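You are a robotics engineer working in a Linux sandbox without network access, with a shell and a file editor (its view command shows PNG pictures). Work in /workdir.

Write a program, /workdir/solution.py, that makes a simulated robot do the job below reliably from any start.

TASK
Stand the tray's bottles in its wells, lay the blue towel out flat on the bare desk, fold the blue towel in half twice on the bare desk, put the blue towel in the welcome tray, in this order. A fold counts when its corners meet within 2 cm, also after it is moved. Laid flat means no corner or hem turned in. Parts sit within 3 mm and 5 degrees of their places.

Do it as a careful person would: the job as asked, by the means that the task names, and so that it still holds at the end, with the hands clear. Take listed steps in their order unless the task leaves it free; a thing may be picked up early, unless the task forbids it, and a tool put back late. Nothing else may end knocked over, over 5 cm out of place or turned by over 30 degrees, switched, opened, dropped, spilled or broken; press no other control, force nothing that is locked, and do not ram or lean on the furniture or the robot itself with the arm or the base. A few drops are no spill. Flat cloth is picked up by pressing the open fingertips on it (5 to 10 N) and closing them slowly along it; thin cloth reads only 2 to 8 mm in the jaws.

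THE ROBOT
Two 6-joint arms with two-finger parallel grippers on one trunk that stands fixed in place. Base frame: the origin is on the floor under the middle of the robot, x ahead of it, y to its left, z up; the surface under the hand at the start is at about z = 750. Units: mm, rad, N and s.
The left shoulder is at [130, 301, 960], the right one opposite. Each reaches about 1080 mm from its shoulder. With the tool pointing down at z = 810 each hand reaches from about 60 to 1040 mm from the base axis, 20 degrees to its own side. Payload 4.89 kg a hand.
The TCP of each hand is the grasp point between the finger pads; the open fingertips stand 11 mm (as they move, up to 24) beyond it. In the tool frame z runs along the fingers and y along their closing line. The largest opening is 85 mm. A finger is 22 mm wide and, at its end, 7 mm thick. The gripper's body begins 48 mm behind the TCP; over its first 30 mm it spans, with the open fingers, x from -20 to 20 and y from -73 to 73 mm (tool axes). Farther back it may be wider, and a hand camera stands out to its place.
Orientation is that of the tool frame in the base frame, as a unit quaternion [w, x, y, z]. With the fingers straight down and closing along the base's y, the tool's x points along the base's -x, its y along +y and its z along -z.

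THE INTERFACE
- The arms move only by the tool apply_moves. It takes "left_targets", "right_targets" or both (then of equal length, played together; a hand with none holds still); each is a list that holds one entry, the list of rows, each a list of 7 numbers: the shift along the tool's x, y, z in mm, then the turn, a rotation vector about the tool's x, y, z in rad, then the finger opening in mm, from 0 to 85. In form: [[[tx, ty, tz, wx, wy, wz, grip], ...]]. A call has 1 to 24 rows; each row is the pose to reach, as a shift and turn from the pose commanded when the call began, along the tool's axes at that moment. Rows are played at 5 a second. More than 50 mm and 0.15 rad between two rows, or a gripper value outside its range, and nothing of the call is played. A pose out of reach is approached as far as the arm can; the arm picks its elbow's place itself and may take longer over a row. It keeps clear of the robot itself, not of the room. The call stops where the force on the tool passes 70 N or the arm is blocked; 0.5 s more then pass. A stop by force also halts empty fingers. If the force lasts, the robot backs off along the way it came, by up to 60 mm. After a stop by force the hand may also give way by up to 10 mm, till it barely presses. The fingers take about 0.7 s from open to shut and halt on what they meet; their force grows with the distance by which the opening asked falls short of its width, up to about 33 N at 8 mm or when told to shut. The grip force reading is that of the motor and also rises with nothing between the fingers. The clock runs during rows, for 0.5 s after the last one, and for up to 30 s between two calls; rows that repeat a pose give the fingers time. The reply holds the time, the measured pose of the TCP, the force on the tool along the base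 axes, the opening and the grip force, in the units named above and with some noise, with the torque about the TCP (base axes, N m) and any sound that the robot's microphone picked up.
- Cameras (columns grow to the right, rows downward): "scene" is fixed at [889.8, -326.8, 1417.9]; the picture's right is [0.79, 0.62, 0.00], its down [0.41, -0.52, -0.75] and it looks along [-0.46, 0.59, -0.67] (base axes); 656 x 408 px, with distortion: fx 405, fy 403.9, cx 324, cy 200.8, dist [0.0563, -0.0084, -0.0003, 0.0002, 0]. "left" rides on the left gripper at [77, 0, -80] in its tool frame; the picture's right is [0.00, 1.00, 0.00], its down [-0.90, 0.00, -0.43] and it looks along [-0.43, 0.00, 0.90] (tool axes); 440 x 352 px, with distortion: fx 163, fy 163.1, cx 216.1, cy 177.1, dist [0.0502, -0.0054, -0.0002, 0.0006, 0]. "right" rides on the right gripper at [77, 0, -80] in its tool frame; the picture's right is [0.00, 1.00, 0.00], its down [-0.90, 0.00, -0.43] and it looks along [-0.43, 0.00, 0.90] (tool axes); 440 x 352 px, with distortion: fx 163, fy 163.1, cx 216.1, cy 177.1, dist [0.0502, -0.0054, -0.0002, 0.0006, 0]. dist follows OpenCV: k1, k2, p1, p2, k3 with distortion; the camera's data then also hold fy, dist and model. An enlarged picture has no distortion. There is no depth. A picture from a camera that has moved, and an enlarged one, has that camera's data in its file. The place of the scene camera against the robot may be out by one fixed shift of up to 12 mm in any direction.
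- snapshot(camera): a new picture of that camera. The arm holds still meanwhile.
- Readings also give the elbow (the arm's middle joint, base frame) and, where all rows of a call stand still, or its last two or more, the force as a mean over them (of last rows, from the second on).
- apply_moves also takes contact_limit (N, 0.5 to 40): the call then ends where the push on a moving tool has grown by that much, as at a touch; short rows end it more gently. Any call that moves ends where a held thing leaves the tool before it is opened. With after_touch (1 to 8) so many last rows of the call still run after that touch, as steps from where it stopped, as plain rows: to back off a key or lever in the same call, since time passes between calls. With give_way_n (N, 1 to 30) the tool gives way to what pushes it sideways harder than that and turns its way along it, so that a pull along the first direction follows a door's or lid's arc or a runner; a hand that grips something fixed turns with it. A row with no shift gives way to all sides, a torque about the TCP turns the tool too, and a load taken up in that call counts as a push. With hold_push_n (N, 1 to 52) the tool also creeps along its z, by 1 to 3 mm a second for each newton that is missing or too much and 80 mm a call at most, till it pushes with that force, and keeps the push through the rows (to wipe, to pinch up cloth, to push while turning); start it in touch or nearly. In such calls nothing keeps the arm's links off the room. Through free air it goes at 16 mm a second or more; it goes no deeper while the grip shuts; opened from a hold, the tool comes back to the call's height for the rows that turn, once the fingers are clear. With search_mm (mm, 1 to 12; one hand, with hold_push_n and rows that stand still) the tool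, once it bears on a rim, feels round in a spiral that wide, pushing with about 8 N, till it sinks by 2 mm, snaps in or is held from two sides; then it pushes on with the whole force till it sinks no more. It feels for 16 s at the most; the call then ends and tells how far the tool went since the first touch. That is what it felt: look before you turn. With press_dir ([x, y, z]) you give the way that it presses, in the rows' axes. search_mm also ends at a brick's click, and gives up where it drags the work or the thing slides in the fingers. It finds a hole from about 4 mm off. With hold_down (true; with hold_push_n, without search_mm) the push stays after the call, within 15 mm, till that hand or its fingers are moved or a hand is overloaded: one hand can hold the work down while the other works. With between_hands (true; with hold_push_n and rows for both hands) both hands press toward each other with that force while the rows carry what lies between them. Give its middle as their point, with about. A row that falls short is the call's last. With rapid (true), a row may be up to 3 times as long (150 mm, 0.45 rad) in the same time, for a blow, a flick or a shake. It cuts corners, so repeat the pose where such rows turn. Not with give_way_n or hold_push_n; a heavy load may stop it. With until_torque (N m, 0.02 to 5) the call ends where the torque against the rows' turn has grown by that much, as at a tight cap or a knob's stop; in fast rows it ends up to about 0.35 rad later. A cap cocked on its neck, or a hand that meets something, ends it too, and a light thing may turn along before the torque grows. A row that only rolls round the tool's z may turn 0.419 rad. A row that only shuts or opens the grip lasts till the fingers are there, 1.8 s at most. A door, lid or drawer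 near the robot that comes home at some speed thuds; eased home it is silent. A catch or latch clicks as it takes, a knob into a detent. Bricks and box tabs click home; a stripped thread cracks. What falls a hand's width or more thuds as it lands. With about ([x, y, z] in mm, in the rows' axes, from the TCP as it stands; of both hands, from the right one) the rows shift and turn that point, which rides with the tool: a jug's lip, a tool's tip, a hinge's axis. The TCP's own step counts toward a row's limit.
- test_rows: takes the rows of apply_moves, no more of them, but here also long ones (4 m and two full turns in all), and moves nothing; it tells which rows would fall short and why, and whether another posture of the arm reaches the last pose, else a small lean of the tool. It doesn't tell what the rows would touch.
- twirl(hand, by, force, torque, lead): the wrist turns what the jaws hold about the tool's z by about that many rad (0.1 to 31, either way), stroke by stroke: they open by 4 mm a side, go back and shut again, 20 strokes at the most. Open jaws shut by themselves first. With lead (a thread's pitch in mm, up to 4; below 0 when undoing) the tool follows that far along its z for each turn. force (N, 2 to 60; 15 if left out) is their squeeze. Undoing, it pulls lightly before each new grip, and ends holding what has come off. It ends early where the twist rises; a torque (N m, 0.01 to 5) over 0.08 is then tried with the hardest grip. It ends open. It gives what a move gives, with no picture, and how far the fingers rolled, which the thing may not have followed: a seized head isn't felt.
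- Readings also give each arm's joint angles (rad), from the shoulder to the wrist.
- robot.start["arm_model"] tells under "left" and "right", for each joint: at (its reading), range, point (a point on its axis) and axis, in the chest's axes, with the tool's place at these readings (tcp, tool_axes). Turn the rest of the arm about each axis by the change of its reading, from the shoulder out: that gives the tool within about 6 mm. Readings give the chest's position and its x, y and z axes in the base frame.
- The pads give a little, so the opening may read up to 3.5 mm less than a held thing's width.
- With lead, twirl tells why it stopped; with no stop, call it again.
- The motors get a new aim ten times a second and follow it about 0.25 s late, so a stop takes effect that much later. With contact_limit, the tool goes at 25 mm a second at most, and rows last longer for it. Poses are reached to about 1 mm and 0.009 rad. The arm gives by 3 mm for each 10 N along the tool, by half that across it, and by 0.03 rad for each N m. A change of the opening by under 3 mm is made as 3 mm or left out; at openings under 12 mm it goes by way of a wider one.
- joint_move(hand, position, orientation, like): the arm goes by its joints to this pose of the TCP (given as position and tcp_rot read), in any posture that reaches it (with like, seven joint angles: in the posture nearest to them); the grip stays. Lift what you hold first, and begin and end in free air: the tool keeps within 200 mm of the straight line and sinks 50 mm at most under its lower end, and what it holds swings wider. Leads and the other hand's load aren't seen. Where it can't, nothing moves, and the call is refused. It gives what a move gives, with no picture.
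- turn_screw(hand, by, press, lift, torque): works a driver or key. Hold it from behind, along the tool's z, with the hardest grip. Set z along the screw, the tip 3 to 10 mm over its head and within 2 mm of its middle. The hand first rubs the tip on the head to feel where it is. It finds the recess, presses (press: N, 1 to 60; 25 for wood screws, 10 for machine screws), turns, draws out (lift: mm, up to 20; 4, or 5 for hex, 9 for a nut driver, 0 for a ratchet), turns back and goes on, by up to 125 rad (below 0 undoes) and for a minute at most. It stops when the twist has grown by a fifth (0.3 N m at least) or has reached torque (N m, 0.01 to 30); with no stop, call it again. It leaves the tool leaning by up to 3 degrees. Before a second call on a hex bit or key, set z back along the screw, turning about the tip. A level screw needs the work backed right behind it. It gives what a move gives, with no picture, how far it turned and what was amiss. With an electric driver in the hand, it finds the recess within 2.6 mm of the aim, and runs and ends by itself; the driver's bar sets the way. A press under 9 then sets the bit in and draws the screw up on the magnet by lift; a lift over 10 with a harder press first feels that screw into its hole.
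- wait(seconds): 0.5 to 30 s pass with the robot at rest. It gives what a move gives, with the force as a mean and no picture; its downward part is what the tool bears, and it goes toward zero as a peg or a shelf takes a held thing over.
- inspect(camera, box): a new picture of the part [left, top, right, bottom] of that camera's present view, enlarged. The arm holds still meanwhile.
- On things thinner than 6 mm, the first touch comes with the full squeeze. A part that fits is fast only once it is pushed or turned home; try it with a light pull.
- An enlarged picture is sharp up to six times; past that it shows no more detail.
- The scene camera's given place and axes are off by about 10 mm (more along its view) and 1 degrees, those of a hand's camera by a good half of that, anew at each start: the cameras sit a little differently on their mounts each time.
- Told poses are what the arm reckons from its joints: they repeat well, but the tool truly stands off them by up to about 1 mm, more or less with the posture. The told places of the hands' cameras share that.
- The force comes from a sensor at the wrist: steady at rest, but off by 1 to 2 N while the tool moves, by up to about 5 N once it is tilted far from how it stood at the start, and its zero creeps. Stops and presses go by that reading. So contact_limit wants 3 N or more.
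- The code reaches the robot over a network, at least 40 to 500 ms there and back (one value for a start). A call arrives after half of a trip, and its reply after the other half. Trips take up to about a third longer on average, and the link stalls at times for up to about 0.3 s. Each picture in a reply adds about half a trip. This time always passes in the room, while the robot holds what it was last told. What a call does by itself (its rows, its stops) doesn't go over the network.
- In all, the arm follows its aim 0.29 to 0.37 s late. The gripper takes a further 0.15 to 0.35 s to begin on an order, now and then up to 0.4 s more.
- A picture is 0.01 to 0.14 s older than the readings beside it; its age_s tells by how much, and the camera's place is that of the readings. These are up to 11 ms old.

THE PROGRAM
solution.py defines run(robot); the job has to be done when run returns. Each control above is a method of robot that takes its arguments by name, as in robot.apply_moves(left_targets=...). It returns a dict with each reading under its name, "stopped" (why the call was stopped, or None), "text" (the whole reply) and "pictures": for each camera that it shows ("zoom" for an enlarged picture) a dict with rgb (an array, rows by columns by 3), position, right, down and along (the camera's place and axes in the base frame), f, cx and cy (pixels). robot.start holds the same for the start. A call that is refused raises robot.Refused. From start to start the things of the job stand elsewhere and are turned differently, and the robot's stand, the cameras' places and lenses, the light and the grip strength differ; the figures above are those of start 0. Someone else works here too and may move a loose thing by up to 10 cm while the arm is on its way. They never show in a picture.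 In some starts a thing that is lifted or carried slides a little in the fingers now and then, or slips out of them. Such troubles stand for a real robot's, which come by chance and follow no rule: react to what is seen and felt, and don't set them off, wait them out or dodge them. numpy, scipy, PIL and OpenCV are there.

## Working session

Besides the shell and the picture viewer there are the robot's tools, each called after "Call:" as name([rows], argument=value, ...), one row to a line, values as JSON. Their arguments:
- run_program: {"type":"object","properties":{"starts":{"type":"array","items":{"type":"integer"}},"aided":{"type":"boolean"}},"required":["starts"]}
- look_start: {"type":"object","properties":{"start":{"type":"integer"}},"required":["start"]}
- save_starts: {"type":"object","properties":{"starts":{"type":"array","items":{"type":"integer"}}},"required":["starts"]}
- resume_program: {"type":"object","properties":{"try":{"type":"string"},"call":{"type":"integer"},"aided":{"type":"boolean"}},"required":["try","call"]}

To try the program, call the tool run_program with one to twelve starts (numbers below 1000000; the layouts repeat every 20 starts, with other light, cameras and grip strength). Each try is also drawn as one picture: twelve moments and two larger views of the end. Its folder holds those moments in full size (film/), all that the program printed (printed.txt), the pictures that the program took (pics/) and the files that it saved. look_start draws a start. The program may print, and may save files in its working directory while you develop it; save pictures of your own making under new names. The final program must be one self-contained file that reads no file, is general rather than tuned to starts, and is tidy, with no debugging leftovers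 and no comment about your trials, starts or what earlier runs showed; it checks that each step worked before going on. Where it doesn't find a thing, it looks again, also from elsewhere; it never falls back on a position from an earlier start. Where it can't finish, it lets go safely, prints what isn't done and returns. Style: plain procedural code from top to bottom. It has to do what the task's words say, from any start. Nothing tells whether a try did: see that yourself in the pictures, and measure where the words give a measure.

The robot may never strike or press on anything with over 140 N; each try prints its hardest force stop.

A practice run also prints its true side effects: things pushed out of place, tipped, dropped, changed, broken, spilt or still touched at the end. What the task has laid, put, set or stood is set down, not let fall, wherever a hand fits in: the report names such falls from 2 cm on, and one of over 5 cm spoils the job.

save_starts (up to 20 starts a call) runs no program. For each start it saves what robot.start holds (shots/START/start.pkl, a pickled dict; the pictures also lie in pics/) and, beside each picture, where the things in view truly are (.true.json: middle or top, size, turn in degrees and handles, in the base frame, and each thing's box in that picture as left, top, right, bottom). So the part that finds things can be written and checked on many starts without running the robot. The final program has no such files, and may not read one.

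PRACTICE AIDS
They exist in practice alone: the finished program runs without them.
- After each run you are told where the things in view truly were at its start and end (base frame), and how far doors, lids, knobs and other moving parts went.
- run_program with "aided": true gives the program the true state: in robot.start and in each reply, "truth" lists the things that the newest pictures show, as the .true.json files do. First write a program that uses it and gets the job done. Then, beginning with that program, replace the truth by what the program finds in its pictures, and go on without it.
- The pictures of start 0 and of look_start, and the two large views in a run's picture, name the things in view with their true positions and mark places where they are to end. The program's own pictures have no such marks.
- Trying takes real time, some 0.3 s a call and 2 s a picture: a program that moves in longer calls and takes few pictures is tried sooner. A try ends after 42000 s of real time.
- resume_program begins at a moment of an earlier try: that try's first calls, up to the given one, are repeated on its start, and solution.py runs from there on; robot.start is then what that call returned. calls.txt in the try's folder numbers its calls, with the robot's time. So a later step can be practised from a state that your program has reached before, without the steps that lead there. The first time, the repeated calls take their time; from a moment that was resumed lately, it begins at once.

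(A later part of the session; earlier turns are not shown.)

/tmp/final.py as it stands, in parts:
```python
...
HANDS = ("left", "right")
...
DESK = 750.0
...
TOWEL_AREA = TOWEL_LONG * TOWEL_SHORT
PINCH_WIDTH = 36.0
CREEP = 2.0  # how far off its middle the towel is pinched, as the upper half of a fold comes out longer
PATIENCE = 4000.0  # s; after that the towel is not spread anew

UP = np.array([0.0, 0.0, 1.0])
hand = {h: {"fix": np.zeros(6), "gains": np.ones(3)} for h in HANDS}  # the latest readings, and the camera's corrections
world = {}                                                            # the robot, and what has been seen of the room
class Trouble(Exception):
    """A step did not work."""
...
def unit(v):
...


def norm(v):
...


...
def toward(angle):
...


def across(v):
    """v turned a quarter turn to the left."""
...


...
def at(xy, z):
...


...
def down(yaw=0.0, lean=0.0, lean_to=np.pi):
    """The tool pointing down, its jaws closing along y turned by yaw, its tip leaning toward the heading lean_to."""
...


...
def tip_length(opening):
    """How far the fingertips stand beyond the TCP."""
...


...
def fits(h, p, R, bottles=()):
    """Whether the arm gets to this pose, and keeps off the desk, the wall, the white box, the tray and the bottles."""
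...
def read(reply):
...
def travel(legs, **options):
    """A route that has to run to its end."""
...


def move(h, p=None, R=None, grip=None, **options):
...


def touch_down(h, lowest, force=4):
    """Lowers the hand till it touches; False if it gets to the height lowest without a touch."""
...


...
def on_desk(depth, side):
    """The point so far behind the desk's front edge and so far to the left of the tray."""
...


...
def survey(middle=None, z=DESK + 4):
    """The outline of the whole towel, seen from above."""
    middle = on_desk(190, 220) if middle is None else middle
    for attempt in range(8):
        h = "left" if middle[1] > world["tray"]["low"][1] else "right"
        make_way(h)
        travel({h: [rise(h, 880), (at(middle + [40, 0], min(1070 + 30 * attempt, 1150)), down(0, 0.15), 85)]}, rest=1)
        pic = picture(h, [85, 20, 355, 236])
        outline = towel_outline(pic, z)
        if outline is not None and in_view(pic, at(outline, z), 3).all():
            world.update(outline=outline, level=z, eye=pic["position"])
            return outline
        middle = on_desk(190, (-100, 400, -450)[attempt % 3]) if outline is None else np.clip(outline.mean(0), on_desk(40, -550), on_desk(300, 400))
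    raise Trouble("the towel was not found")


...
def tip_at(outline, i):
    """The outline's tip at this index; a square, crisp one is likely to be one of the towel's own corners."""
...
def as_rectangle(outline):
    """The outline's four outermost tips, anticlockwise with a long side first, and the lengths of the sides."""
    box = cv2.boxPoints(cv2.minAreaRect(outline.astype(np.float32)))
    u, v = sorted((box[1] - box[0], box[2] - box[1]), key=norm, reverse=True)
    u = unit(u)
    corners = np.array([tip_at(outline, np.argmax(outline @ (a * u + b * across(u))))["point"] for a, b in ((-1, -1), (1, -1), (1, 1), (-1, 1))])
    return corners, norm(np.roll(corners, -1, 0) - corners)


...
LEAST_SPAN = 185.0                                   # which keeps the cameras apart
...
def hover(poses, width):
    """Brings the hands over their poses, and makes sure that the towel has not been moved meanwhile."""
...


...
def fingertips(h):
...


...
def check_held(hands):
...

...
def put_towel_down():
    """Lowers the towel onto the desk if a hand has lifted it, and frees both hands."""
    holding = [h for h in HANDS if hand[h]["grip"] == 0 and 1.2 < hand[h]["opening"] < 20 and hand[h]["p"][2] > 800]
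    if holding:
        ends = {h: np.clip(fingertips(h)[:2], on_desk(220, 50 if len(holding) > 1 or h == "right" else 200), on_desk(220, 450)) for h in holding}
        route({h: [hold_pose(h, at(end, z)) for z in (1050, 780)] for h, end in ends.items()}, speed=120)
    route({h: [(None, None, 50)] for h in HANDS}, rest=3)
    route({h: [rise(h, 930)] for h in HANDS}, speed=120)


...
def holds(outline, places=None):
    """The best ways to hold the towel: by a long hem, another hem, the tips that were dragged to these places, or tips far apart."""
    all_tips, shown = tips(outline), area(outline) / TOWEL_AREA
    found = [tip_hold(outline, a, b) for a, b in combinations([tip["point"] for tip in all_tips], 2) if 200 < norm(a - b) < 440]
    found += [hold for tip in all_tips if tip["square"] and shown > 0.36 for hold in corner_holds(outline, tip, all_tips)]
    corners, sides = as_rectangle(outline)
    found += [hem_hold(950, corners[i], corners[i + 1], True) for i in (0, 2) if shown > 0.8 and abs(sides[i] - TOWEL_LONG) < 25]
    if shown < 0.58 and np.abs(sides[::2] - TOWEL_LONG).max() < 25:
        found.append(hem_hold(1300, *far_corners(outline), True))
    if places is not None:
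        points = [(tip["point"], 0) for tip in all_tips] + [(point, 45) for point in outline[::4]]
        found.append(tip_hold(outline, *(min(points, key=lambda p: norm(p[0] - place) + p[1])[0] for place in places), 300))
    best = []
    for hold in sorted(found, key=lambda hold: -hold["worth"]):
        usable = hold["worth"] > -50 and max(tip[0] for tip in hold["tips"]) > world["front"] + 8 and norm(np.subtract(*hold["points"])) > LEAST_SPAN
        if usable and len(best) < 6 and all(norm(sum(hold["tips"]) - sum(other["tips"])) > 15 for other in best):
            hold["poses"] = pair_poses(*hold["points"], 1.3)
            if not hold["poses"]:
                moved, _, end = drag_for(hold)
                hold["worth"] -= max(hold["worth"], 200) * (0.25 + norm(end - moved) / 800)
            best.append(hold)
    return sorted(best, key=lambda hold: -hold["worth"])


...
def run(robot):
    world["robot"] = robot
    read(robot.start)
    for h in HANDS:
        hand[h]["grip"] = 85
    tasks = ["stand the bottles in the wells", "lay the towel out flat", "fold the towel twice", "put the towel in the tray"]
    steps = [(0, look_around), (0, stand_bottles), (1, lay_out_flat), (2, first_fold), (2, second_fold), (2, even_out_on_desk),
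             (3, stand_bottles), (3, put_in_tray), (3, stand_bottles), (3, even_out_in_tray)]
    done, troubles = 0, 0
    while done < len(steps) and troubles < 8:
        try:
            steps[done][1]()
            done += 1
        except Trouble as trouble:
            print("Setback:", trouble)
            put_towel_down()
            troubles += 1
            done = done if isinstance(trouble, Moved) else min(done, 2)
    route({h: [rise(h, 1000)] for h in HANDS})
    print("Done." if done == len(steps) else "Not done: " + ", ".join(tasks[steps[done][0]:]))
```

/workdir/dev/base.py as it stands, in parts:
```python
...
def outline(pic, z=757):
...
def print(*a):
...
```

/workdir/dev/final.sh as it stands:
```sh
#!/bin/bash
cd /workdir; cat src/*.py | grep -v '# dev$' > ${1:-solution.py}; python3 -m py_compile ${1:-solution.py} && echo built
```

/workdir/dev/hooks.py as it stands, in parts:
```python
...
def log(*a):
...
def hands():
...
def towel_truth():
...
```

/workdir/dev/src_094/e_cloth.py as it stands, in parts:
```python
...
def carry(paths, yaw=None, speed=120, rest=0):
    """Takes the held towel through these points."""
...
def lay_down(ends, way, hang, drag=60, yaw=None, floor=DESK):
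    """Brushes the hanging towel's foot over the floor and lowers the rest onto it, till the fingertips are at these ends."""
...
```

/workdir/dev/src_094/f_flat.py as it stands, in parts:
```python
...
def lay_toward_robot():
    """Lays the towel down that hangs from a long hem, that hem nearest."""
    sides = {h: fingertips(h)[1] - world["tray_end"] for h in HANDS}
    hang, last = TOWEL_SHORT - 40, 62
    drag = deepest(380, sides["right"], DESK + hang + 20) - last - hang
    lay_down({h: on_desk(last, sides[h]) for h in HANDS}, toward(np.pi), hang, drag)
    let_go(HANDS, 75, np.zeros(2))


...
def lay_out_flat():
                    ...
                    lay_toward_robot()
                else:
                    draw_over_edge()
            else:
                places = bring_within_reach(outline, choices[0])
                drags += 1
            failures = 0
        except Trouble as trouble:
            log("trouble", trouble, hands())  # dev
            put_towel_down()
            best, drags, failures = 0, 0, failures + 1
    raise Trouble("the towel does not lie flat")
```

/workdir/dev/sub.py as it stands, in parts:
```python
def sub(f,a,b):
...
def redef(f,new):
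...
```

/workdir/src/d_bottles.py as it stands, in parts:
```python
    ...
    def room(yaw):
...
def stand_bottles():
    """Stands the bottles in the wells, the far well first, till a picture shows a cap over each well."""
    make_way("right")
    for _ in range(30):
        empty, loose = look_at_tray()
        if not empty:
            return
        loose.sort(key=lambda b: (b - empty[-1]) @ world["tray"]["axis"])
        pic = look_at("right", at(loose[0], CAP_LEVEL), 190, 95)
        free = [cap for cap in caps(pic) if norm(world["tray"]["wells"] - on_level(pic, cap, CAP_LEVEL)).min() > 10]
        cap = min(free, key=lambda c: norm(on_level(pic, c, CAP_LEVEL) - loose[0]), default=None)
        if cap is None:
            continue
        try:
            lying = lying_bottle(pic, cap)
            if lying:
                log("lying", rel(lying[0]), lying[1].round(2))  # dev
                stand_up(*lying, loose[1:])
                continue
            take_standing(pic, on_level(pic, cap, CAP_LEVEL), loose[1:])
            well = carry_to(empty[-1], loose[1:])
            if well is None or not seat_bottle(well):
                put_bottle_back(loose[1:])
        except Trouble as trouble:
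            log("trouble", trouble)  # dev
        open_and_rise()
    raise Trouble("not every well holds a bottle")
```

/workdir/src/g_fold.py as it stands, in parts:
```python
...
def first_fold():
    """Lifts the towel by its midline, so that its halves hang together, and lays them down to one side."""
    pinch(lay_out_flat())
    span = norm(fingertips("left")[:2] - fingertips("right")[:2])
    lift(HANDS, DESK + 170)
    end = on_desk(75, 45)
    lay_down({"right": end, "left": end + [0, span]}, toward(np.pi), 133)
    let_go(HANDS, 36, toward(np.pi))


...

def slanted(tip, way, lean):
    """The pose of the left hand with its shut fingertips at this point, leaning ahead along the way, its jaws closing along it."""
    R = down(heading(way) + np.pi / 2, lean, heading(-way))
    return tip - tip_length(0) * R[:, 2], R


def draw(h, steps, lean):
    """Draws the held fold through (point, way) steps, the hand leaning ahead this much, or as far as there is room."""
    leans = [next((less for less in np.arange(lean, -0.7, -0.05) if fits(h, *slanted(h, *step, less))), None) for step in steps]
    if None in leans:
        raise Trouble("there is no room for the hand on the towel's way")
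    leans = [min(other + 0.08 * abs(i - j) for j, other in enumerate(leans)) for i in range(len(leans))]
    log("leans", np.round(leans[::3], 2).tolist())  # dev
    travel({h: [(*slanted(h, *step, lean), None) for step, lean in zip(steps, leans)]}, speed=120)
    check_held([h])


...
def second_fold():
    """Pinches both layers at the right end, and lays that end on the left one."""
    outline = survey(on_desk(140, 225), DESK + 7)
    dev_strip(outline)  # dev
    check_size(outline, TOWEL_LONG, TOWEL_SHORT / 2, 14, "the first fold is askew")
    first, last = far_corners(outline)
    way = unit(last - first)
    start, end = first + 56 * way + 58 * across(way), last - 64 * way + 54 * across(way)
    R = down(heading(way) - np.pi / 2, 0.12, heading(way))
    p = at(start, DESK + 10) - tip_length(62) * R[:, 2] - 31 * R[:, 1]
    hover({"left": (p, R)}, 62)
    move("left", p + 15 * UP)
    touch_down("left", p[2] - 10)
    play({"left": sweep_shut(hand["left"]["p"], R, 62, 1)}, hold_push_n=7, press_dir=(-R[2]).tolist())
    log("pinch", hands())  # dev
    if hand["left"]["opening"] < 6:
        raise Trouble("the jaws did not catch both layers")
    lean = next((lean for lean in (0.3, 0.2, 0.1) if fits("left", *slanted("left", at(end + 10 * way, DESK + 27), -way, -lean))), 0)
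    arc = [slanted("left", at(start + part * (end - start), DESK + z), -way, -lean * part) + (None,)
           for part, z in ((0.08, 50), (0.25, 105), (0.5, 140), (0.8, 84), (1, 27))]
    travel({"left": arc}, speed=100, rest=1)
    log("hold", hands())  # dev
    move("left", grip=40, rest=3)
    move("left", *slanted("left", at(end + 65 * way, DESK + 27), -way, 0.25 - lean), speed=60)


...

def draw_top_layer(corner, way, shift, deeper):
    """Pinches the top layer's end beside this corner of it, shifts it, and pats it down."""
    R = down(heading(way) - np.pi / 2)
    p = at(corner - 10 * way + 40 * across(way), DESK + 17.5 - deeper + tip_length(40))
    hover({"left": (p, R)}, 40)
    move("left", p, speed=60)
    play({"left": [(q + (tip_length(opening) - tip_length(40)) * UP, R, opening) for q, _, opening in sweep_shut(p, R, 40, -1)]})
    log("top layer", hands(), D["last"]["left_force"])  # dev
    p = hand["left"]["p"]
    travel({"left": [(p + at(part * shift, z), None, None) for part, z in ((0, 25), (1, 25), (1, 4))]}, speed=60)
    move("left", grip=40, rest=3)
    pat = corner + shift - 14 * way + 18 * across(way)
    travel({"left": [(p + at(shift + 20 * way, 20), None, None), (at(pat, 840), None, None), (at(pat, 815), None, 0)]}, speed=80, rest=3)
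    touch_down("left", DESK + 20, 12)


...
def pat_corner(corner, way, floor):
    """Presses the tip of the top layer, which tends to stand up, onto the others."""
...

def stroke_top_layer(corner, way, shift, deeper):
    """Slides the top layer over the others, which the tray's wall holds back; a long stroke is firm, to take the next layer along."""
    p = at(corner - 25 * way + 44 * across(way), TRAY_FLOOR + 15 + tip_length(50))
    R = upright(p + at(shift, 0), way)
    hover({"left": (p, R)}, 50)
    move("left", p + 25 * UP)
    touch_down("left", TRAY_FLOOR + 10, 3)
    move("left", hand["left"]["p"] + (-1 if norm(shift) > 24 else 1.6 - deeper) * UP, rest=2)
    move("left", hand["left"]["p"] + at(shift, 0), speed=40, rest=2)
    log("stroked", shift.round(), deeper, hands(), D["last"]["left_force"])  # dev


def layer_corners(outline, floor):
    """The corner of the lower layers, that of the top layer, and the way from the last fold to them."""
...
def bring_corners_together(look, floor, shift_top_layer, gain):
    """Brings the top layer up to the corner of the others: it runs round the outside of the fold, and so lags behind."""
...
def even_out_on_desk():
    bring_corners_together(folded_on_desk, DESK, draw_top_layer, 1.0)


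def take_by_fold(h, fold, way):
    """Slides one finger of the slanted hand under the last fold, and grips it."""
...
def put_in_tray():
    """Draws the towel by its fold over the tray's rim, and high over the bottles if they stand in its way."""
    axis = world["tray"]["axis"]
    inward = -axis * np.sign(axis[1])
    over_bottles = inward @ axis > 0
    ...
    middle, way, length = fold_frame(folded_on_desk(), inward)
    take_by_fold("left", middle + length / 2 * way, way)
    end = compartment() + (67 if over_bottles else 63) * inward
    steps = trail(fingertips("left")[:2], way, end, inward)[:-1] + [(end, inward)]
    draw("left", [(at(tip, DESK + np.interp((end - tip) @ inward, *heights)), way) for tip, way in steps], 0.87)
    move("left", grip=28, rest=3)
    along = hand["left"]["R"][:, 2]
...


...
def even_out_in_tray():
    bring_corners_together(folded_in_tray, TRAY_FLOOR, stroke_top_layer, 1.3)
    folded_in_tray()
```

```bash
cd /workdir && python3 - <<'E'
import sys; sys.path.insert(0,'dev')
from sub import *
f='src/g_fold.py'
sub(f,'def draw(h, steps, lean):','def draw_by_fold(h, steps, lean):')
redef('g_fold.py','''def draw_by_fold(steps):
    """Draws the held fold through (point, way) steps, the hand leaning ahead as far as there is room."""
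    leans = [next((lean for lean in np.arange(FOLD_LEAN, -0.7, -0.05) if fits("left", *slanted(*step, lean))), None) for step in steps]
    if None in leans:
        raise Trouble("there is no room for the hand on the towel's way")
    leans = [min(other + 0.08 * abs(i - j) for j, other in enumerate(leans)) for i in range(len(leans))]
    log("leans", np.round(leans[::3], 2).tolist())  # dev
    travel({"left": [(*slanted(*step, lean), None) for step, lean in zip(steps, leans)]}, speed=120)
    check_held(["left"])
''')
redef('g_fold.py','''def take_by_fold(fold, way):
    """Slides one finger of the slanted left hand under the last fold, and grips it."""
    for lean in FOLD_LEAN - np.array([0, 0.1, 0.2]):
        R = slanted(np.zeros(3), way, lean)[1]
        lower_tip = tip_length(44) * R[:, 2] - 29 * R[:, 1] * np.sign(R[2, 1])
        start = at(fold + 24 * way, DESK + 1.5) - lower_tip
        if fits("left", start + 75 * UP, R) and fits("left", start + 8 * UP, R):
            break
    else:
        raise Trouble("the folded towel lies out of reach")
    hover({"left": (start, R)}, 44)
    move("left", start + 15 * UP)
    touch_down("left", start[2] - 6)
    move("left", hand["left"]["p"] + 2 * UP)
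    move("left", hand["left"]["p"] - at(30 * way, 0), speed=40)
    move("left", grip=0, rest=2)
    log("fold gripped", hands(), towel_truth())  # dev
    check_held(["left"])
''')
sub(f,'slanted("left", ','slanted(')
sub(f,'take_by_fold("left", middle','take_by_fold(middle')
sub(f,'''draw("left", [(at(tip, DESK + np.interp((end - tip) @ inward, *heights)), way) for tip, way in steps], 0.87)''','''draw_by_fold([(at(tip, DESK + np.interp((end - tip) @ inward, *heights)), way) for tip, way in steps])''')
sub(f,'''def draw_top_layer(corner, way, shift, deeper):
    """Pinches the top layer's end beside this corner of it, shifts it, and pats it down."""
''','''def draw_top_layer(corner, way, lag, deeper):
    """Pinches the top layer's end beside this corner of it, draws it on by as much as it lags, and pats it down."""
    shift = lag * min(1, 25 / norm(lag))
''')
sub(f,'''def stroke_top_layer(corner, way, shift, deeper):
    """Slides the top layer over the others, which the tray's wall holds back; a long stroke is firm, to take the next layer along."""
''','''def stroke_top_layer(corner, way, lag, deeper):
    """Slides the top layer over the others; the more it lags, the firmer the stroke, to take the next layer along."""
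    shift = lag * min(1.3, 25 / norm(lag))
''')
sub(f,'''(-1 if norm(shift) > 24 else 1.6 - deeper) * UP''','''np.interp(norm(lag), [18, 34], [1.6 - deeper, -1]) * UP''')
redef('g_fold.py','''def bring_corners_together(look, floor, shift_top_layer):
    """Brings the top layer up to the corner of the others: it runs round the outside of the fold, and so lags behind."""
    last_gap, deeper = np.inf, 0.0
    for attempt in range(14):
        corner, top, way = layer_corners(look(), floor)
        lag = corner + way + 3 * across(way) - top
        if norm(lag) < np.interp(attempt, [4, 10], [8, 16]):
            return pat_corner(top, way, floor)
        if norm(lag) > last_gap - 3:
            deeper = min(deeper + 0.8, 1.6)
        last_gap = norm(lag)
        shift_top_layer(top, way, lag, deeper)
    raise Trouble("the towel's corners do not meet")
''')
sub(f,', draw_top_layer, 1.0)',', draw_top_layer)')
sub(f,', stroke_top_layer, 1.3)',', stroke_top_layer)')
sub('src/a_core.py','PINCH_WIDTH = 36.0\n','PINCH_WIDTH = 36.0\nFOLD_LEAN = 0.87  # how far the hand leans to get a finger under a fold\n')
sub('src/d_bottles.py','''            log("trouble", trouble)  # dev
''','''            print("Setback:", trouble)
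            log("trouble", trouble)  # dev
''')
sub('src/f_flat.py','''            log("trouble", trouble, hands())  # dev
''','''            print("Setback:", trouble)
            log("trouble", trouble, hands())  # dev
''')
sub('src/e_cloth.py','''        middle = on_desk(190, (-100, 400, -450)[attempt % 3]) if outline is None else np.clip(outline.mean(0), on_desk(40, -550), on_desk(300, 400))
''','''        middle = on_desk(190, (-100, 400, -450)[attempt % 3]) if outline is None else outline.mean(0)
        middle = np.clip(middle, on_desk(40, -550), on_desk(300, 400))
''')
sub('src/e_cloth.py','''    u, v = sorted((box[1] - box[0], box[2] - box[1]), key=norm, reverse=True)
    u = unit(u)
    corners = np.array([tip_at(outline, np.argmax(outline @ (a * u + b * across(u))))["point"] for a, b in ((-1, -1), (1, -1), (1, 1), (-1, 1))])
''','''    along = unit(max(box[1] - box[0], box[2] - box[1], key=norm))
    diagonals = [a * along + b * across(along) for a, b in ((-1, -1), (1, -1), (1, 1), (-1, 1))]
    corners = np.array([tip_at(outline, np.argmax(outline @ diagonal))["point"] for diagonal in diagonals])
''')
sub('src/e_cloth.py','''        ends = {h: np.clip(fingertips(h)[:2], on_desk(220, 50 if len(holding) > 1 or h == "right" else 200), on_desk(220, 450)) for h in holding}
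''','''        off_tray = 200 if holding == ["left"] else 50
        ends = {h: np.clip(fingertips(h)[:2], on_desk(220, off_tray), on_desk(220, 450)) for h in holding}
''')
sub('src/f_flat.py','''        usable = hold["worth"] > -50 and max(tip[0] for tip in hold["tips"]) > world["front"] + 8 and norm(np.subtract(*hold["points"])) > LEAST_SPAN
''','''        overhangs = all(tip[0] < world["front"] + 8 for tip in hold["tips"])
        usable = hold["worth"] > -50 and not overhangs and norm(np.subtract(*hold["points"])) > LEAST_SPAN
''')
E
dev/final.sh /tmp/final.py; cat > dev/lint.py <<'E'
import ast,sys,builtins,symtable
src=open(sys.argv[1]).read(); t=symtable.symtable(src,'f','exec'); G={s.get_name() for s in t.get_symbols() if s.is_assigned() or s.is_imported() or s.is_namespace()}
used=set()
def walk(t):
    for s in t.get_symbols():
        if s.is_global() and s.is_referenced():
            used.add(s.get_name())
            if s.get_name() not in G and not hasattr(builtins,s.get_name()): print('undefined',s.get_name(),t.get_name())
        if t.get_type()!='module' and str(t.get_type()).lower().endswith('function') and s.is_local() and not s.is_referenced() and s.get_name() not in ('_','.0') and not any(s.get_name() in [x.get_name() for x in c.get_symbols()] for c in t.get_children()): print('unused local',s.get_name(),t.get_name())
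    for c in t.get_children(): walk(c)
walk(t); print('unused',G-used)
T=ast.parse(src); F={n.name:n.args for n in T.body if isinstance(n,ast.FunctionDef)}
for n in ast.walk(T):
    if isinstance(n,ast.Call) and isinstance(n.func,ast.Name) and n.func.id in F and not any(isinstance(a,ast.Starred) for a in n.args):
        a=F[n.func.id]; k=len(n.args)+sum(1 for w in n.keywords if w.arg in [x.arg for x in a.args])
        if not len(a.args)-len(a.defaults)<=k<=len(a.args): print('args',n.func.id,n.lineno)
E
python3 dev/lint.py /tmp/final.py; awk 'length>140' /tmp/final.py; grep -n "slanted(" /tmp/final.py;  dev/b.sh "impatience=3, patience=1500"
```

```text
built
unused local p0 play
unused local R0 play
unused local rest route
unused local wood colour_gains
unused local fixes misfit
unused local way towel_outline
unused local contour inward_at
unused local along as_rectangle
unused local width hover
unused local z hover
unused local yaw carry
unused local z lift
unused local way lay_down
unused local hang lay_down
unused local drag lay_down
unused local floor lay_down
unused local width let_go
unused local way let_go
unused local off_tray put_towel_down
unused local end put_towel_down
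unused local all_tips corner_holds
unused local corners holds
unused local stage draw_over_edge
unused local p sweep_shut
unused local R sweep_shut
unused local side sweep_shut
unused local heights put_in_tray
unused {'run'}
1178:def slanted(tip, way, lean):
1186:    leans = [next((lean for lean in np.arange(FOLD_LEAN, -0.7, -0.05) if fits("left", *slanted(*step, lean))), None) for step in steps]
1190:    travel({"left": [(*slanted(*step, lean), None) for step, lean in zip(steps, leans)]}, speed=120)
1215:    lean = next((lean for lean in (0.3, 0.2, 0.1) if fits("left", *slanted(at(end + 10 * way, DESK + 27), -way, -lean))), 0)
1216:    arc = [slanted(at(start + part * (end - start), DESK + z), -way, -lean * part) + (None,)
1220:    move("left", *slanted(at(end + 65 * way, DESK + 27), -way, 0.25 - lean), speed=60)
1334:        R = slanted(np.zeros(3), way, lean)[1]
1363:    move("left", *slanted(fingertips("left") - 60 * along, inward, min(np.arccos(-along[2]), 0.55)), speed=80)
built
```

```bash
cd /workdir && python3 - <<'E'
import sys; sys.path.insert(0,'dev')
from sub import *
redef('e_cloth.py','''def lay_down(ends, hang, drag=60):
    """Brushes the hanging towel's foot over the desk, toward the robot, and lowers the rest till the fingertips are at these ends."""
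    paths = {h: np.linspace(at(end + [hang + drag, 0], DESK + hang + 12), at(end, DESK + 18), 5) for h, end in ends.items()}
    carry({h: [path[0] + 15 * UP, path[0]] for h, path in paths.items()}, rest=3)
    carry({h: path[1:] for h, path in paths.items()})
''')
sub('src/f_flat.py','for h in HANDS}, toward(np.pi), hang, drag)','for h in HANDS}, hang, drag)')
sub('src/g_fold.py','[0, span]}, toward(np.pi), 133)','[0, span]}, 133)')
E
grep -n "lay_down(" src/*.py; dev/b.sh "impatience=3, patience=1500"
```

```text
src/e_cloth.py:236:def lay_down(ends, hang, drag=60):
src/f_flat.py:116:    lay_down({h: on_desk(last, sides[h]) for h in HANDS}, hang, drag)
src/g_fold.py:39:    lay_down({"right": end, "left": end + [0, span]}, 133)
built
```

Call:
run_program(starts=[201,202,204,207,209,212,213,214,215,217,218,219], aided=true)

```text
start 201: the program ran to its end; ended at 773 s after 319 calls; force stops 0; side effects: none; picture: runs/094_start201/film.png
truly, at the start (base frame, mm): welcome tray middle [497.0, 210.0, 764.0], turned -94.0 degrees; mouthwash bottle middle [485.0, 316.0, 798.0], turned -94.0 degrees; mouthwash bottle middle [525.0, 241.0, 798.0], turned -94.0 degrees; mouthwash bottle middle [479.0, 172.0, 798.0], turned -94.0 degrees; blue towel middle [519.0, 466.0, 772.0], its own corners [[527.0, 509.0, 753.0], [595.0, 401.0, 753.0], [514.0, 347.0, 790.0], [412.0, 546.0, 753.0]], 30% lying open; bare desk top [565.0, 294.0, 750.0], turned -90.0 degrees; welcome tray top [500.0, 243.0, 756.0], turned -94.0 degrees; white box middle [763.0, 50.0, 825.0], turned -93.0 degrees
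truly, at the end (base frame, mm): welcome tray middle [497.0, 210.0, 764.0], turned -94.0 degrees; mouthwash bottle middle [423.0, 83.0, 798.0], turned -101.0 degrees; mouthwash bottle middle [487.0, 79.0, 798.0], turned -87.0 degrees; mouthwash bottle middle [550.0, 74.0, 798.0], turned -101.0 degrees; blue towel middle [497.0, 265.0, 768.0], its own corners [[565.0, 359.0, 759.0], [565.0, 353.0, 779.0], [566.0, 356.0, 773.0], [570.0, 361.0, 764.0]], 27% lying open; bare desk top [565.0, 294.0, 750.0], turned -90.0 degrees; welcome tray top [500.0, 243.0, 756.0], turned -94.0 degrees; white box middle [763.0, 50.0, 825.0], turned -93.0 degrees
Setback: stopped in row 6 (left hand): the held thing left the tool; the commanded pose is now the measured one
Done.

start 202: the program ran to its end; ended at 581 s after 274 calls; force stops 0; side effects: none; picture: runs/094_start202/film.png
truly, at the start (base frame, mm): welcome tray middle [623.0, 103.0, 764.0], turned -93.0 degrees; mouthwash bottle middle [609.0, 209.0, 798.0], turned -93.0 degrees; mouthwash bottle middle [650.0, 135.0, 798.0], turned -93.0 degrees; mouthwash bottle middle [606.0, 65.0, 798.0], turned -93.0 degrees; blue towel middle [659.0, 470.0, 771.0], its own corners [[663.0, 517.0, 753.0], [739.0, 413.0, 753.0], [665.0, 345.0, 756.0], [552.0, 554.0, 753.0]], 30% lying open; bare desk top [715.0, 294.0, 750.0], turned -90.0 degrees; welcome tray top [625.0, 136.0, 756.0], turned -93.0 degrees
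truly, at the end (base frame, mm): welcome tray middle [623.0, 103.0, 764.0], turned -93.0 degrees; mouthwash bottle middle [552.0, -26.0, 798.0], turned -105.0 degrees; mouthwash bottle middle [616.0, -28.0, 798.0], turned -85.0 degrees; mouthwash bottle middle [680.0, -31.0, 798.0], turned -101.0 degrees; blue towel middle [623.0, 156.0, 768.0], its own corners [[689.0, 252.0, 759.0], [692.0, 245.0, 776.0], [687.0, 250.0, 774.0], [694.0, 256.0, 764.0]], 25% lying open; bare desk top [715.0, 294.0, 750.0], turned -90.0 degrees; welcome tray top [625.0, 136.0, 756.0], turned -93.0 degrees; white box middle [913.0, 50.0, 825.0], turned -93.0 degrees
Setback: the towel is no longer where it was
Done.

start 204: the program ran to its end; ended at 597 s after 292 calls; force stops 0; side effects: none; picture: runs/094_start204/film.png
truly, at the start (base frame, mm): welcome tray middle [575.0, 53.0, 764.0], turned -89.0 degrees; mouthwash bottle middle [552.0, 158.0, 798.0], turned -89.0 degrees; mouthwash bottle middle [599.0, 87.0, 798.0], turned -89.0 degrees; mouthwash bottle middle [561.0, 14.0, 798.0], turned -89.0 degrees; blue towel middle [635.0, 427.0, 771.0], its own corners [[638.0, 474.0, 753.0], [706.0, 362.0, 753.0], [641.0, 311.0, 754.0], [526.0, 510.0, 753.0]], 28% lying open; bare desk top [665.0, 244.0, 750.0], turned -90.0 degrees; welcome tray top [574.0, 86.0, 756.0], turned -89.0 degrees; white box middle [862.0, 0.0, 825.0], turned -93.0 degrees
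truly, at the end (base frame, mm): welcome tray middle [571.0, 53.0, 764.0], turned -88.0 degrees; mouthwash bottle middle [512.0, -81.0, 798.0], turned -87.0 degrees; mouthwash bottle middle [576.0, -78.0, 798.0], turned -87.0 degrees; mouthwash bottle middle [641.0, -75.0, 798.0], turned -97.0 degrees; blue towel middle [567.0, 117.0, 769.0], its own corners [[628.0, 212.0, 763.0], [617.0, 211.0, 781.0], [628.0, 212.0, 787.0], [624.0, 210.0, 759.0]], 25% lying open; bare desk top [665.0, 244.0, 750.0], turned -90.0 degrees; welcome tray top [570.0, 86.0, 756.0], turned -88.0 degrees; white box middle [862.0, 0.0, 825.0], turned -93.0 degrees
Setback: the towel is no longer where it was
Setback: the towel is no longer where it was
Setback: the towel is no longer where it was
Setback: the towel is no longer where it was
Done.

start 207: the program ran to its end; ended at 858 s after 392 calls; force stops 0; side effects: none; picture: runs/094_start207/film.png
truly, at the start (base frame, mm): welcome tray middle [584.0, 155.0, 764.0], turned -91.0 degrees; mouthwash bottle middle [565.0, 260.0, 798.0], turned -91.0 degrees; mouthwash bottle middle [609.0, 187.0, 798.0], turned -91.0 degrees; mouthwash bottle middle [568.0, 116.0, 798.0], turned -91.0 degrees; blue towel middle [653.0, 527.0, 771.0], its own corners [[661.0, 571.0, 753.0], [729.0, 460.0, 753.0], [662.0, 410.0, 755.0], [546.0, 605.0, 753.0]], 30% lying open; bare desk top [665.0, 344.0, 750.0], turned -90.0 degrees; welcome tray top [584.0, 188.0, 756.0], turned -91.0 degrees; white box middle [863.0, 100.0, 825.0], turned -93.0 degrees
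truly, at the end (base frame, mm): welcome tray middle [583.0, 154.0, 764.0], turned -91.0 degrees; mouthwash bottle middle [519.0, 23.0, 798.0], turned -92.0 degrees; mouthwash bottle middle [582.0, 23.0, 798.0], turned -92.0 degrees; mouthwash bottle middle [647.0, 22.0, 798.0], turned -100.0 degrees; blue towel middle [583.0, 208.0, 769.0], its own corners [[643.0, 306.0, 759.0], [657.0, 297.0, 776.0], [647.0, 301.0, 771.0], [651.0, 310.0, 763.0]], 27% lying open; bare desk top [665.0, 344.0, 750.0], turned -90.0 degrees; welcome tray top [584.0, 187.0, 756.0], turned -91.0 degrees; white box middle [863.0, 100.0, 825.0], turned -93.0 degrees
Setback: stopped in row 1 (left hand): the held thing left the tool; the commanded pose is now the measured one
Setback: the second fold is askew
Done.

start 209: the program ran to its end; ended at 487 s after 224 calls; force stops 0; side effects: none; picture: runs/094_start209/film.png
truly, at the start (base frame, mm): welcome tray middle [634.0, 105.0, 764.0], turned -85.0 degrees; mouthwash bottle middle [605.0, 207.0, 798.0], turned -85.0 degrees; mouthwash bottle middle [656.0, 140.0, 798.0], turned -85.0 degrees; mouthwash bottle middle [623.0, 64.0, 798.0], turned -85.0 degrees; blue towel middle [660.0, 470.0, 770.0], its own corners [[663.0, 518.0, 753.0], [737.0, 417.0, 754.0], [690.0, 352.0, 753.0], [551.0, 549.0, 754.0]], 31% lying open; bare desk top [715.0, 294.0, 750.0], turned -90.0 degrees; welcome tray top [631.0, 137.0, 756.0], turned -85.0 degrees; white box middle [912.0, 50.0, 825.0], turned -93.0 degrees
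truly, at the end (base frame, mm): welcome tray middle [634.0, 105.0, 764.0], turned -85.0 degrees; mouthwash bottle middle [582.0, -32.0, 798.0], turned -78.0 degrees; mouthwash bottle middle [645.0, -27.0, 798.0], turned -79.0 degrees; mouthwash bottle middle [709.0, -21.0, 798.0], turned -93.0 degrees; blue towel middle [627.0, 153.0, 768.0], its own corners [[679.0, 265.0, 762.0], [681.0, 257.0, 771.0], [681.0, 255.0, 777.0], [679.0, 255.0, 759.0]], 26% lying open; bare desk top [715.0, 294.0, 750.0], turned -90.0 degrees; welcome tray top [631.0, 137.0, 756.0], turned -85.0 degrees; white box middle [912.0, 50.0, 825.0], turned -93.0 degrees
Done.

start 212: the program ran to its end; ended at 496 s after 236 calls; force stops 0; side effects: none; picture: runs/094_start212/film.png
truly, at the start (base frame, mm): welcome tray middle [568.0, 104.0, 764.0], turned -91.0 degrees; mouthwash bottle middle [549.0, 209.0, 798.0], turned -91.0 degrees; mouthwash bottle middle [593.0, 137.0, 798.0], turned -91.0 degrees; mouthwash bottle middle [552.0, 65.0, 798.0], turned -91.0 degrees; blue towel middle [591.0, 472.0, 771.0], its own corners [[595.0, 518.0, 753.0], [672.0, 414.0, 753.0], [604.0, 350.0, 756.0], [484.0, 551.0, 753.0]], 29% lying open; bare desk top [665.0, 294.0, 750.0], turned -90.0 degrees; welcome tray top [568.0, 137.0, 756.0], turned -91.0 degrees
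truly, at the end (base frame, mm): welcome tray middle [568.0, 104.0, 764.0], turned -91.0 degrees; mouthwash bottle middle [501.0, -27.0, 798.0], turned -92.0 degrees; mouthwash bottle middle [565.0, -28.0, 798.0], turned -93.0 degrees; mouthwash bottle middle [630.0, -29.0, 798.0], turned -102.0 degrees; blue towel middle [572.0, 150.0, 769.0], its own corners [[648.0, 243.0, 760.0], [649.0, 236.0, 774.0], [642.0, 240.0, 770.0], [634.0, 257.0, 765.0]], 26% lying open; bare desk top [665.0, 294.0, 750.0], turned -90.0 degrees; welcome tray top [568.0, 137.0, 756.0], turned -91.0 degrees; white box middle [863.0, 50.0, 825.0], turned -93.0 degrees
Done.

start 213: the program ran to its end; ended at 1620 s after 819 calls; force stops 0; side effects: none; picture: runs/094_start213/film.png
truly, at the start (base frame, mm): welcome tray middle [517.0, 40.0, 764.0], turned -90.0 degrees; mouthwash bottle middle [496.0, 145.0, 798.0], turned -90.0 degrees; mouthwash bottle middle [542.0, 73.0, 798.0], turned -90.0 degrees; mouthwash bottle middle [502.0, 1.0, 798.0], turned -90.0 degrees; blue towel middle [605.0, 416.0, 771.0], its own corners [[613.0, 463.0, 753.0], [676.0, 350.0, 754.0], [613.0, 300.0, 755.0], [508.0, 508.0, 753.0]], 30% lying open; bare desk top [615.0, 244.0, 750.0], turned -90.0 degrees; welcome tray top [517.0, 73.0, 756.0], turned -90.0 degrees
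truly, at the end (base frame, mm): welcome tray middle [517.0, 40.0, 764.0], turned -90.0 degrees; mouthwash bottle middle [496.0, 145.0, 798.0], turned -90.0 degrees; mouthwash bottle middle [542.0, 74.0, 798.0], turned -90.0 degrees; mouthwash bottle middle [474.0, 18.0, 771.0], turned -180.0 degrees; blue towel middle [605.0, 416.0, 771.0], its own corners [[613.0, 463.0, 753.0], [676.0, 350.0, 754.0], [613.0, 300.0, 755.0], [508.0, 508.0, 753.0]], 30% lying open; bare desk top [615.0, 244.0, 750.0], turned -90.0 degrees; welcome tray top [517.0, 73.0, 756.0], turned -90.0 degrees; white box middle [812.0, 0.0, 825.0], turned -93.0 degrees
Setback: not every well holds a bottle
Setback: stopped in row 5 (right hand): the held thing left the tool; the commanded pose is now the measured one
Setback: stopped in row 5 (right hand): the held thing left the tool; the commanded pose is now the measured one
Setback: stopped in row 5 (right hand): the held thing left the tool; the commanded pose is now the measured one
Setback: not every well holds a bottle
Not done: stand the bottles in the wells, lay the towel out flat, fold the towel twice, put the towel in the tray

start 214: the program ran to its end; ended at 541 s after 261 calls; force stops 0; side effects: none; picture: runs/094_start214/film.png
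truly, at the start (base frame, mm): welcome tray middle [607.0, 49.0, 764.0], turned -87.0 degrees; mouthwash bottle middle [582.0, 153.0, 798.0], turned -87.0 degrees; mouthwash bottle middle [630.0, 84.0, 798.0], turned -87.0 degrees; mouthwash bottle middle [594.0, 10.0, 798.0], turned -87.0 degrees; blue towel middle [632.0, 411.0, 770.0], its own corners [[643.0, 458.0, 753.0], [713.0, 347.0, 753.0], [641.0, 303.0, 756.0], [535.0, 494.0, 753.0]], 28% lying open; bare desk top [665.0, 244.0, 750.0], turned -90.0 degrees; welcome tray top [606.0, 82.0, 756.0], turned -87.0 degrees; white box middle [862.0, 0.0, 825.0], turned -93.0 degrees
truly, at the end (base frame, mm): welcome tray middle [607.0, 49.0, 764.0], turned -87.0 degrees; mouthwash bottle middle [550.0, -85.0, 798.0], turned -79.0 degrees; mouthwash bottle middle [614.0, -82.0, 798.0], turned -84.0 degrees; mouthwash bottle middle [677.0, -79.0, 798.0], turned -95.0 degrees; blue towel middle [607.0, 104.0, 768.0], its own corners [[671.0, 195.0, 759.0], [670.0, 201.0, 777.0], [669.0, 207.0, 770.0], [671.0, 209.0, 759.0]], 26% lying open; bare desk top [665.0, 244.0, 750.0], turned -90.0 degrees; welcome tray top [605.0, 82.0, 756.0], turned -87.0 degrees; white box middle [862.0, 0.0, 825.0], turned -93.0 degrees
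Done.

start 215: the program ran to its end; ended at 719 s after 322 calls; force stops 0; side effects: none; picture: runs/094_start215/film.png
truly, at the start (base frame, mm): welcome tray middle [552.0, 69.0, 764.0], turned -93.0 degrees; mouthwash bottle middle [537.0, 175.0, 798.0], turned -93.0 degrees; mouthwash bottle middle [579.0, 101.0, 798.0], turned -93.0 degrees; mouthwash bottle middle [536.0, 31.0, 798.0], turned -93.0 degrees; blue towel middle [599.0, 383.0, 770.0], its own corners [[608.0, 431.0, 753.0], [671.0, 322.0, 754.0], [608.0, 260.0, 757.0], [505.0, 478.0, 753.0]], 31% lying open; bare desk top [615.0, 194.0, 750.0], turned -90.0 degrees; welcome tray top [554.0, 102.0, 756.0], turned -93.0 degrees; white box middle [812.0, -50.0, 825.0], turned -93.0 degrees
truly, at the end (base frame, mm): welcome tray middle [552.0, 69.0, 764.0], turned -93.0 degrees; mouthwash bottle middle [482.0, -60.0, 798.0], turned 112.0 degrees; mouthwash bottle middle [547.0, -63.0, 798.0], turned -97.0 degrees; mouthwash bottle middle [611.0, -65.0, 798.0], turned -96.0 degrees; blue towel middle [555.0, 121.0, 769.0], its own corners [[627.0, 216.0, 759.0], [628.0, 210.0, 777.0], [621.0, 209.0, 770.0], [629.0, 222.0, 766.0]], 27% lying open; bare desk top [615.0, 194.0, 750.0], turned -90.0 degrees; welcome tray top [554.0, 102.0, 756.0], turned -93.0 degrees; white box middle [812.0, -50.0, 825.0], turned -93.0 degrees
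Setback: stopped in row 12 (right hand): the held thing left the tool; the commanded pose is now the measured one
Setback: stopped in row 7 (right hand): the held thing left the tool; the commanded pose is now the measured one
Setback: stopped in row 5 (right hand): the held thing left the tool; the commanded pose is now the measured one
Done.

start 217: the program ran to its end; ended at 832 s after 353 calls; force stops 0; side effects: none; picture: runs/094_start217/film.png
truly, at the start (base frame, mm): welcome tray middle [580.0, 159.0, 764.0], turned 94.0 degrees; mouthwash bottle middle [607.0, 55.0, 798.0], turned 94.0 degrees; mouthwash bottle middle [557.0, 124.0, 798.0], turned 94.0 degrees; mouthwash bottle middle [592.0, 199.0, 798.0], turned 94.0 degrees; blue towel middle [618.0, 460.0, 771.0], its own corners [[625.0, 508.0, 753.0], [696.0, 398.0, 753.0], [622.0, 340.0, 755.0], [516.0, 547.0, 753.0]], 29% lying open; bare desk top [665.0, 294.0, 750.0], turned -90.0 degrees; welcome tray top [582.0, 126.0, 756.0], turned 94.0 degrees; white box middle [863.0, 50.0, 825.0], turned -93.0 degrees
truly, at the end (base frame, mm): welcome tray middle [580.0, 159.0, 764.0], turned 94.0 degrees; mouthwash bottle middle [507.0, 287.0, 798.0], turned 97.0 degrees; mouthwash bottle middle [571.0, 291.0, 798.0], turned 103.0 degrees; mouthwash bottle middle [635.0, 295.0, 798.0], turned 90.0 degrees; blue towel middle [582.0, 145.0, 768.0], its own corners [[645.0, 238.0, 759.0], [645.0, 244.0, 775.0], [634.0, 253.0, 769.0], [644.0, 252.0, 763.0]], 26% lying open; bare desk top [665.0, 294.0, 750.0], turned -90.0 degrees; welcome tray top [582.0, 126.0, 756.0], turned 94.0 degrees; white box middle [863.0, 50.0, 825.0], turned -93.0 degrees
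Setback: the towel slipped out of the jaws
Done.

start 218: the program ran to its end; ended at 494 s after 241 calls; force stops 0; side effects: none; picture: runs/094_start218/film.png
truly, at the start (base frame, mm): welcome tray middle [558.0, -6.0, 764.0], turned 93.0 degrees; mouthwash bottle middle [583.0, -110.0, 798.0], turned 93.0 degrees; mouthwash bottle middle [534.0, -40.0, 798.0], turned 93.0 degrees; mouthwash bottle middle [571.0, 34.0, 798.0], turned 93.0 degrees; blue towel middle [585.0, 377.0, 771.0], its own corners [[588.0, 424.0, 753.0], [656.0, 312.0, 753.0], [591.0, 261.0, 754.0], [476.0, 460.0, 753.0]], 28% lying open; bare desk top [615.0, 194.0, 750.0], turned -90.0 degrees; welcome tray top [559.0, -39.0, 756.0], turned 93.0 degrees; white box middle [812.0, -50.0, 825.0], turned -93.0 degrees
truly, at the end (base frame, mm): welcome tray middle [558.0, -6.0, 764.0], turned 93.0 degrees; mouthwash bottle middle [487.0, 123.0, 798.0], turned 96.0 degrees; mouthwash bottle middle [551.0, 126.0, 798.0], turned 100.0 degrees; mouthwash bottle middle [614.0, 130.0, 798.0], turned 83.0 degrees; blue towel middle [563.0, -16.0, 768.0], its own corners [[622.0, 72.0, 759.0], [633.0, 79.0, 777.0], [625.0, 84.0, 772.0], [632.0, 88.0, 759.0]], 27% lying open; bare desk top [615.0, 194.0, 750.0], turned -90.0 degrees; welcome tray top [559.0, -39.0, 756.0], turned 93.0 degrees; white box middle [812.0, -50.0, 825.0], turned -93.0 degrees
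Done.

start 219: the program ran to its end; ended at 555 s after 266 calls; force stops 0; side effects: none; picture: runs/094_start219/film.png
truly, at the start (base frame, mm): welcome tray middle [532.0, 152.0, 764.0], turned -93.0 degrees; mouthwash bottle middle [517.0, 258.0, 798.0], turned -93.0 degrees; mouthwash bottle middle [559.0, 184.0, 798.0], turned -93.0 degrees; mouthwash bottle middle [515.0, 114.0, 798.0], turned -93.0 degrees; blue towel middle [585.0, 527.0, 771.0], its own corners [[588.0, 574.0, 753.0], [656.0, 462.0, 753.0], [591.0, 411.0, 754.0], [476.0, 610.0, 753.0]], 28% lying open; bare desk top [615.0, 344.0, 750.0], turned -90.0 degrees; welcome tray top [534.0, 185.0, 756.0], turned -93.0 degrees; white box middle [813.0, 100.0, 825.0], turned -93.0 degrees
truly, at the end (base frame, mm): welcome tray middle [532.0, 152.0, 764.0], turned -93.0 degrees; mouthwash bottle middle [461.0, 24.0, 798.0], turned -103.0 degrees; mouthwash bottle middle [524.0, 20.0, 798.0], turned -88.0 degrees; mouthwash bottle middle [589.0, 17.0, 798.0], turned -98.0 degrees; blue towel middle [533.0, 200.0, 768.0], its own corners [[600.0, 298.0, 765.0], [593.0, 305.0, 772.0], [605.0, 290.0, 777.0], [598.0, 291.0, 759.0]], 26% lying open; bare desk top [615.0, 344.0, 750.0], turned -90.0 degrees; welcome tray top [534.0, 185.0, 756.0], turned -93.0 degrees; white box middle [813.0, 100.0, 825.0], turned -93.0 degrees
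Done.
```

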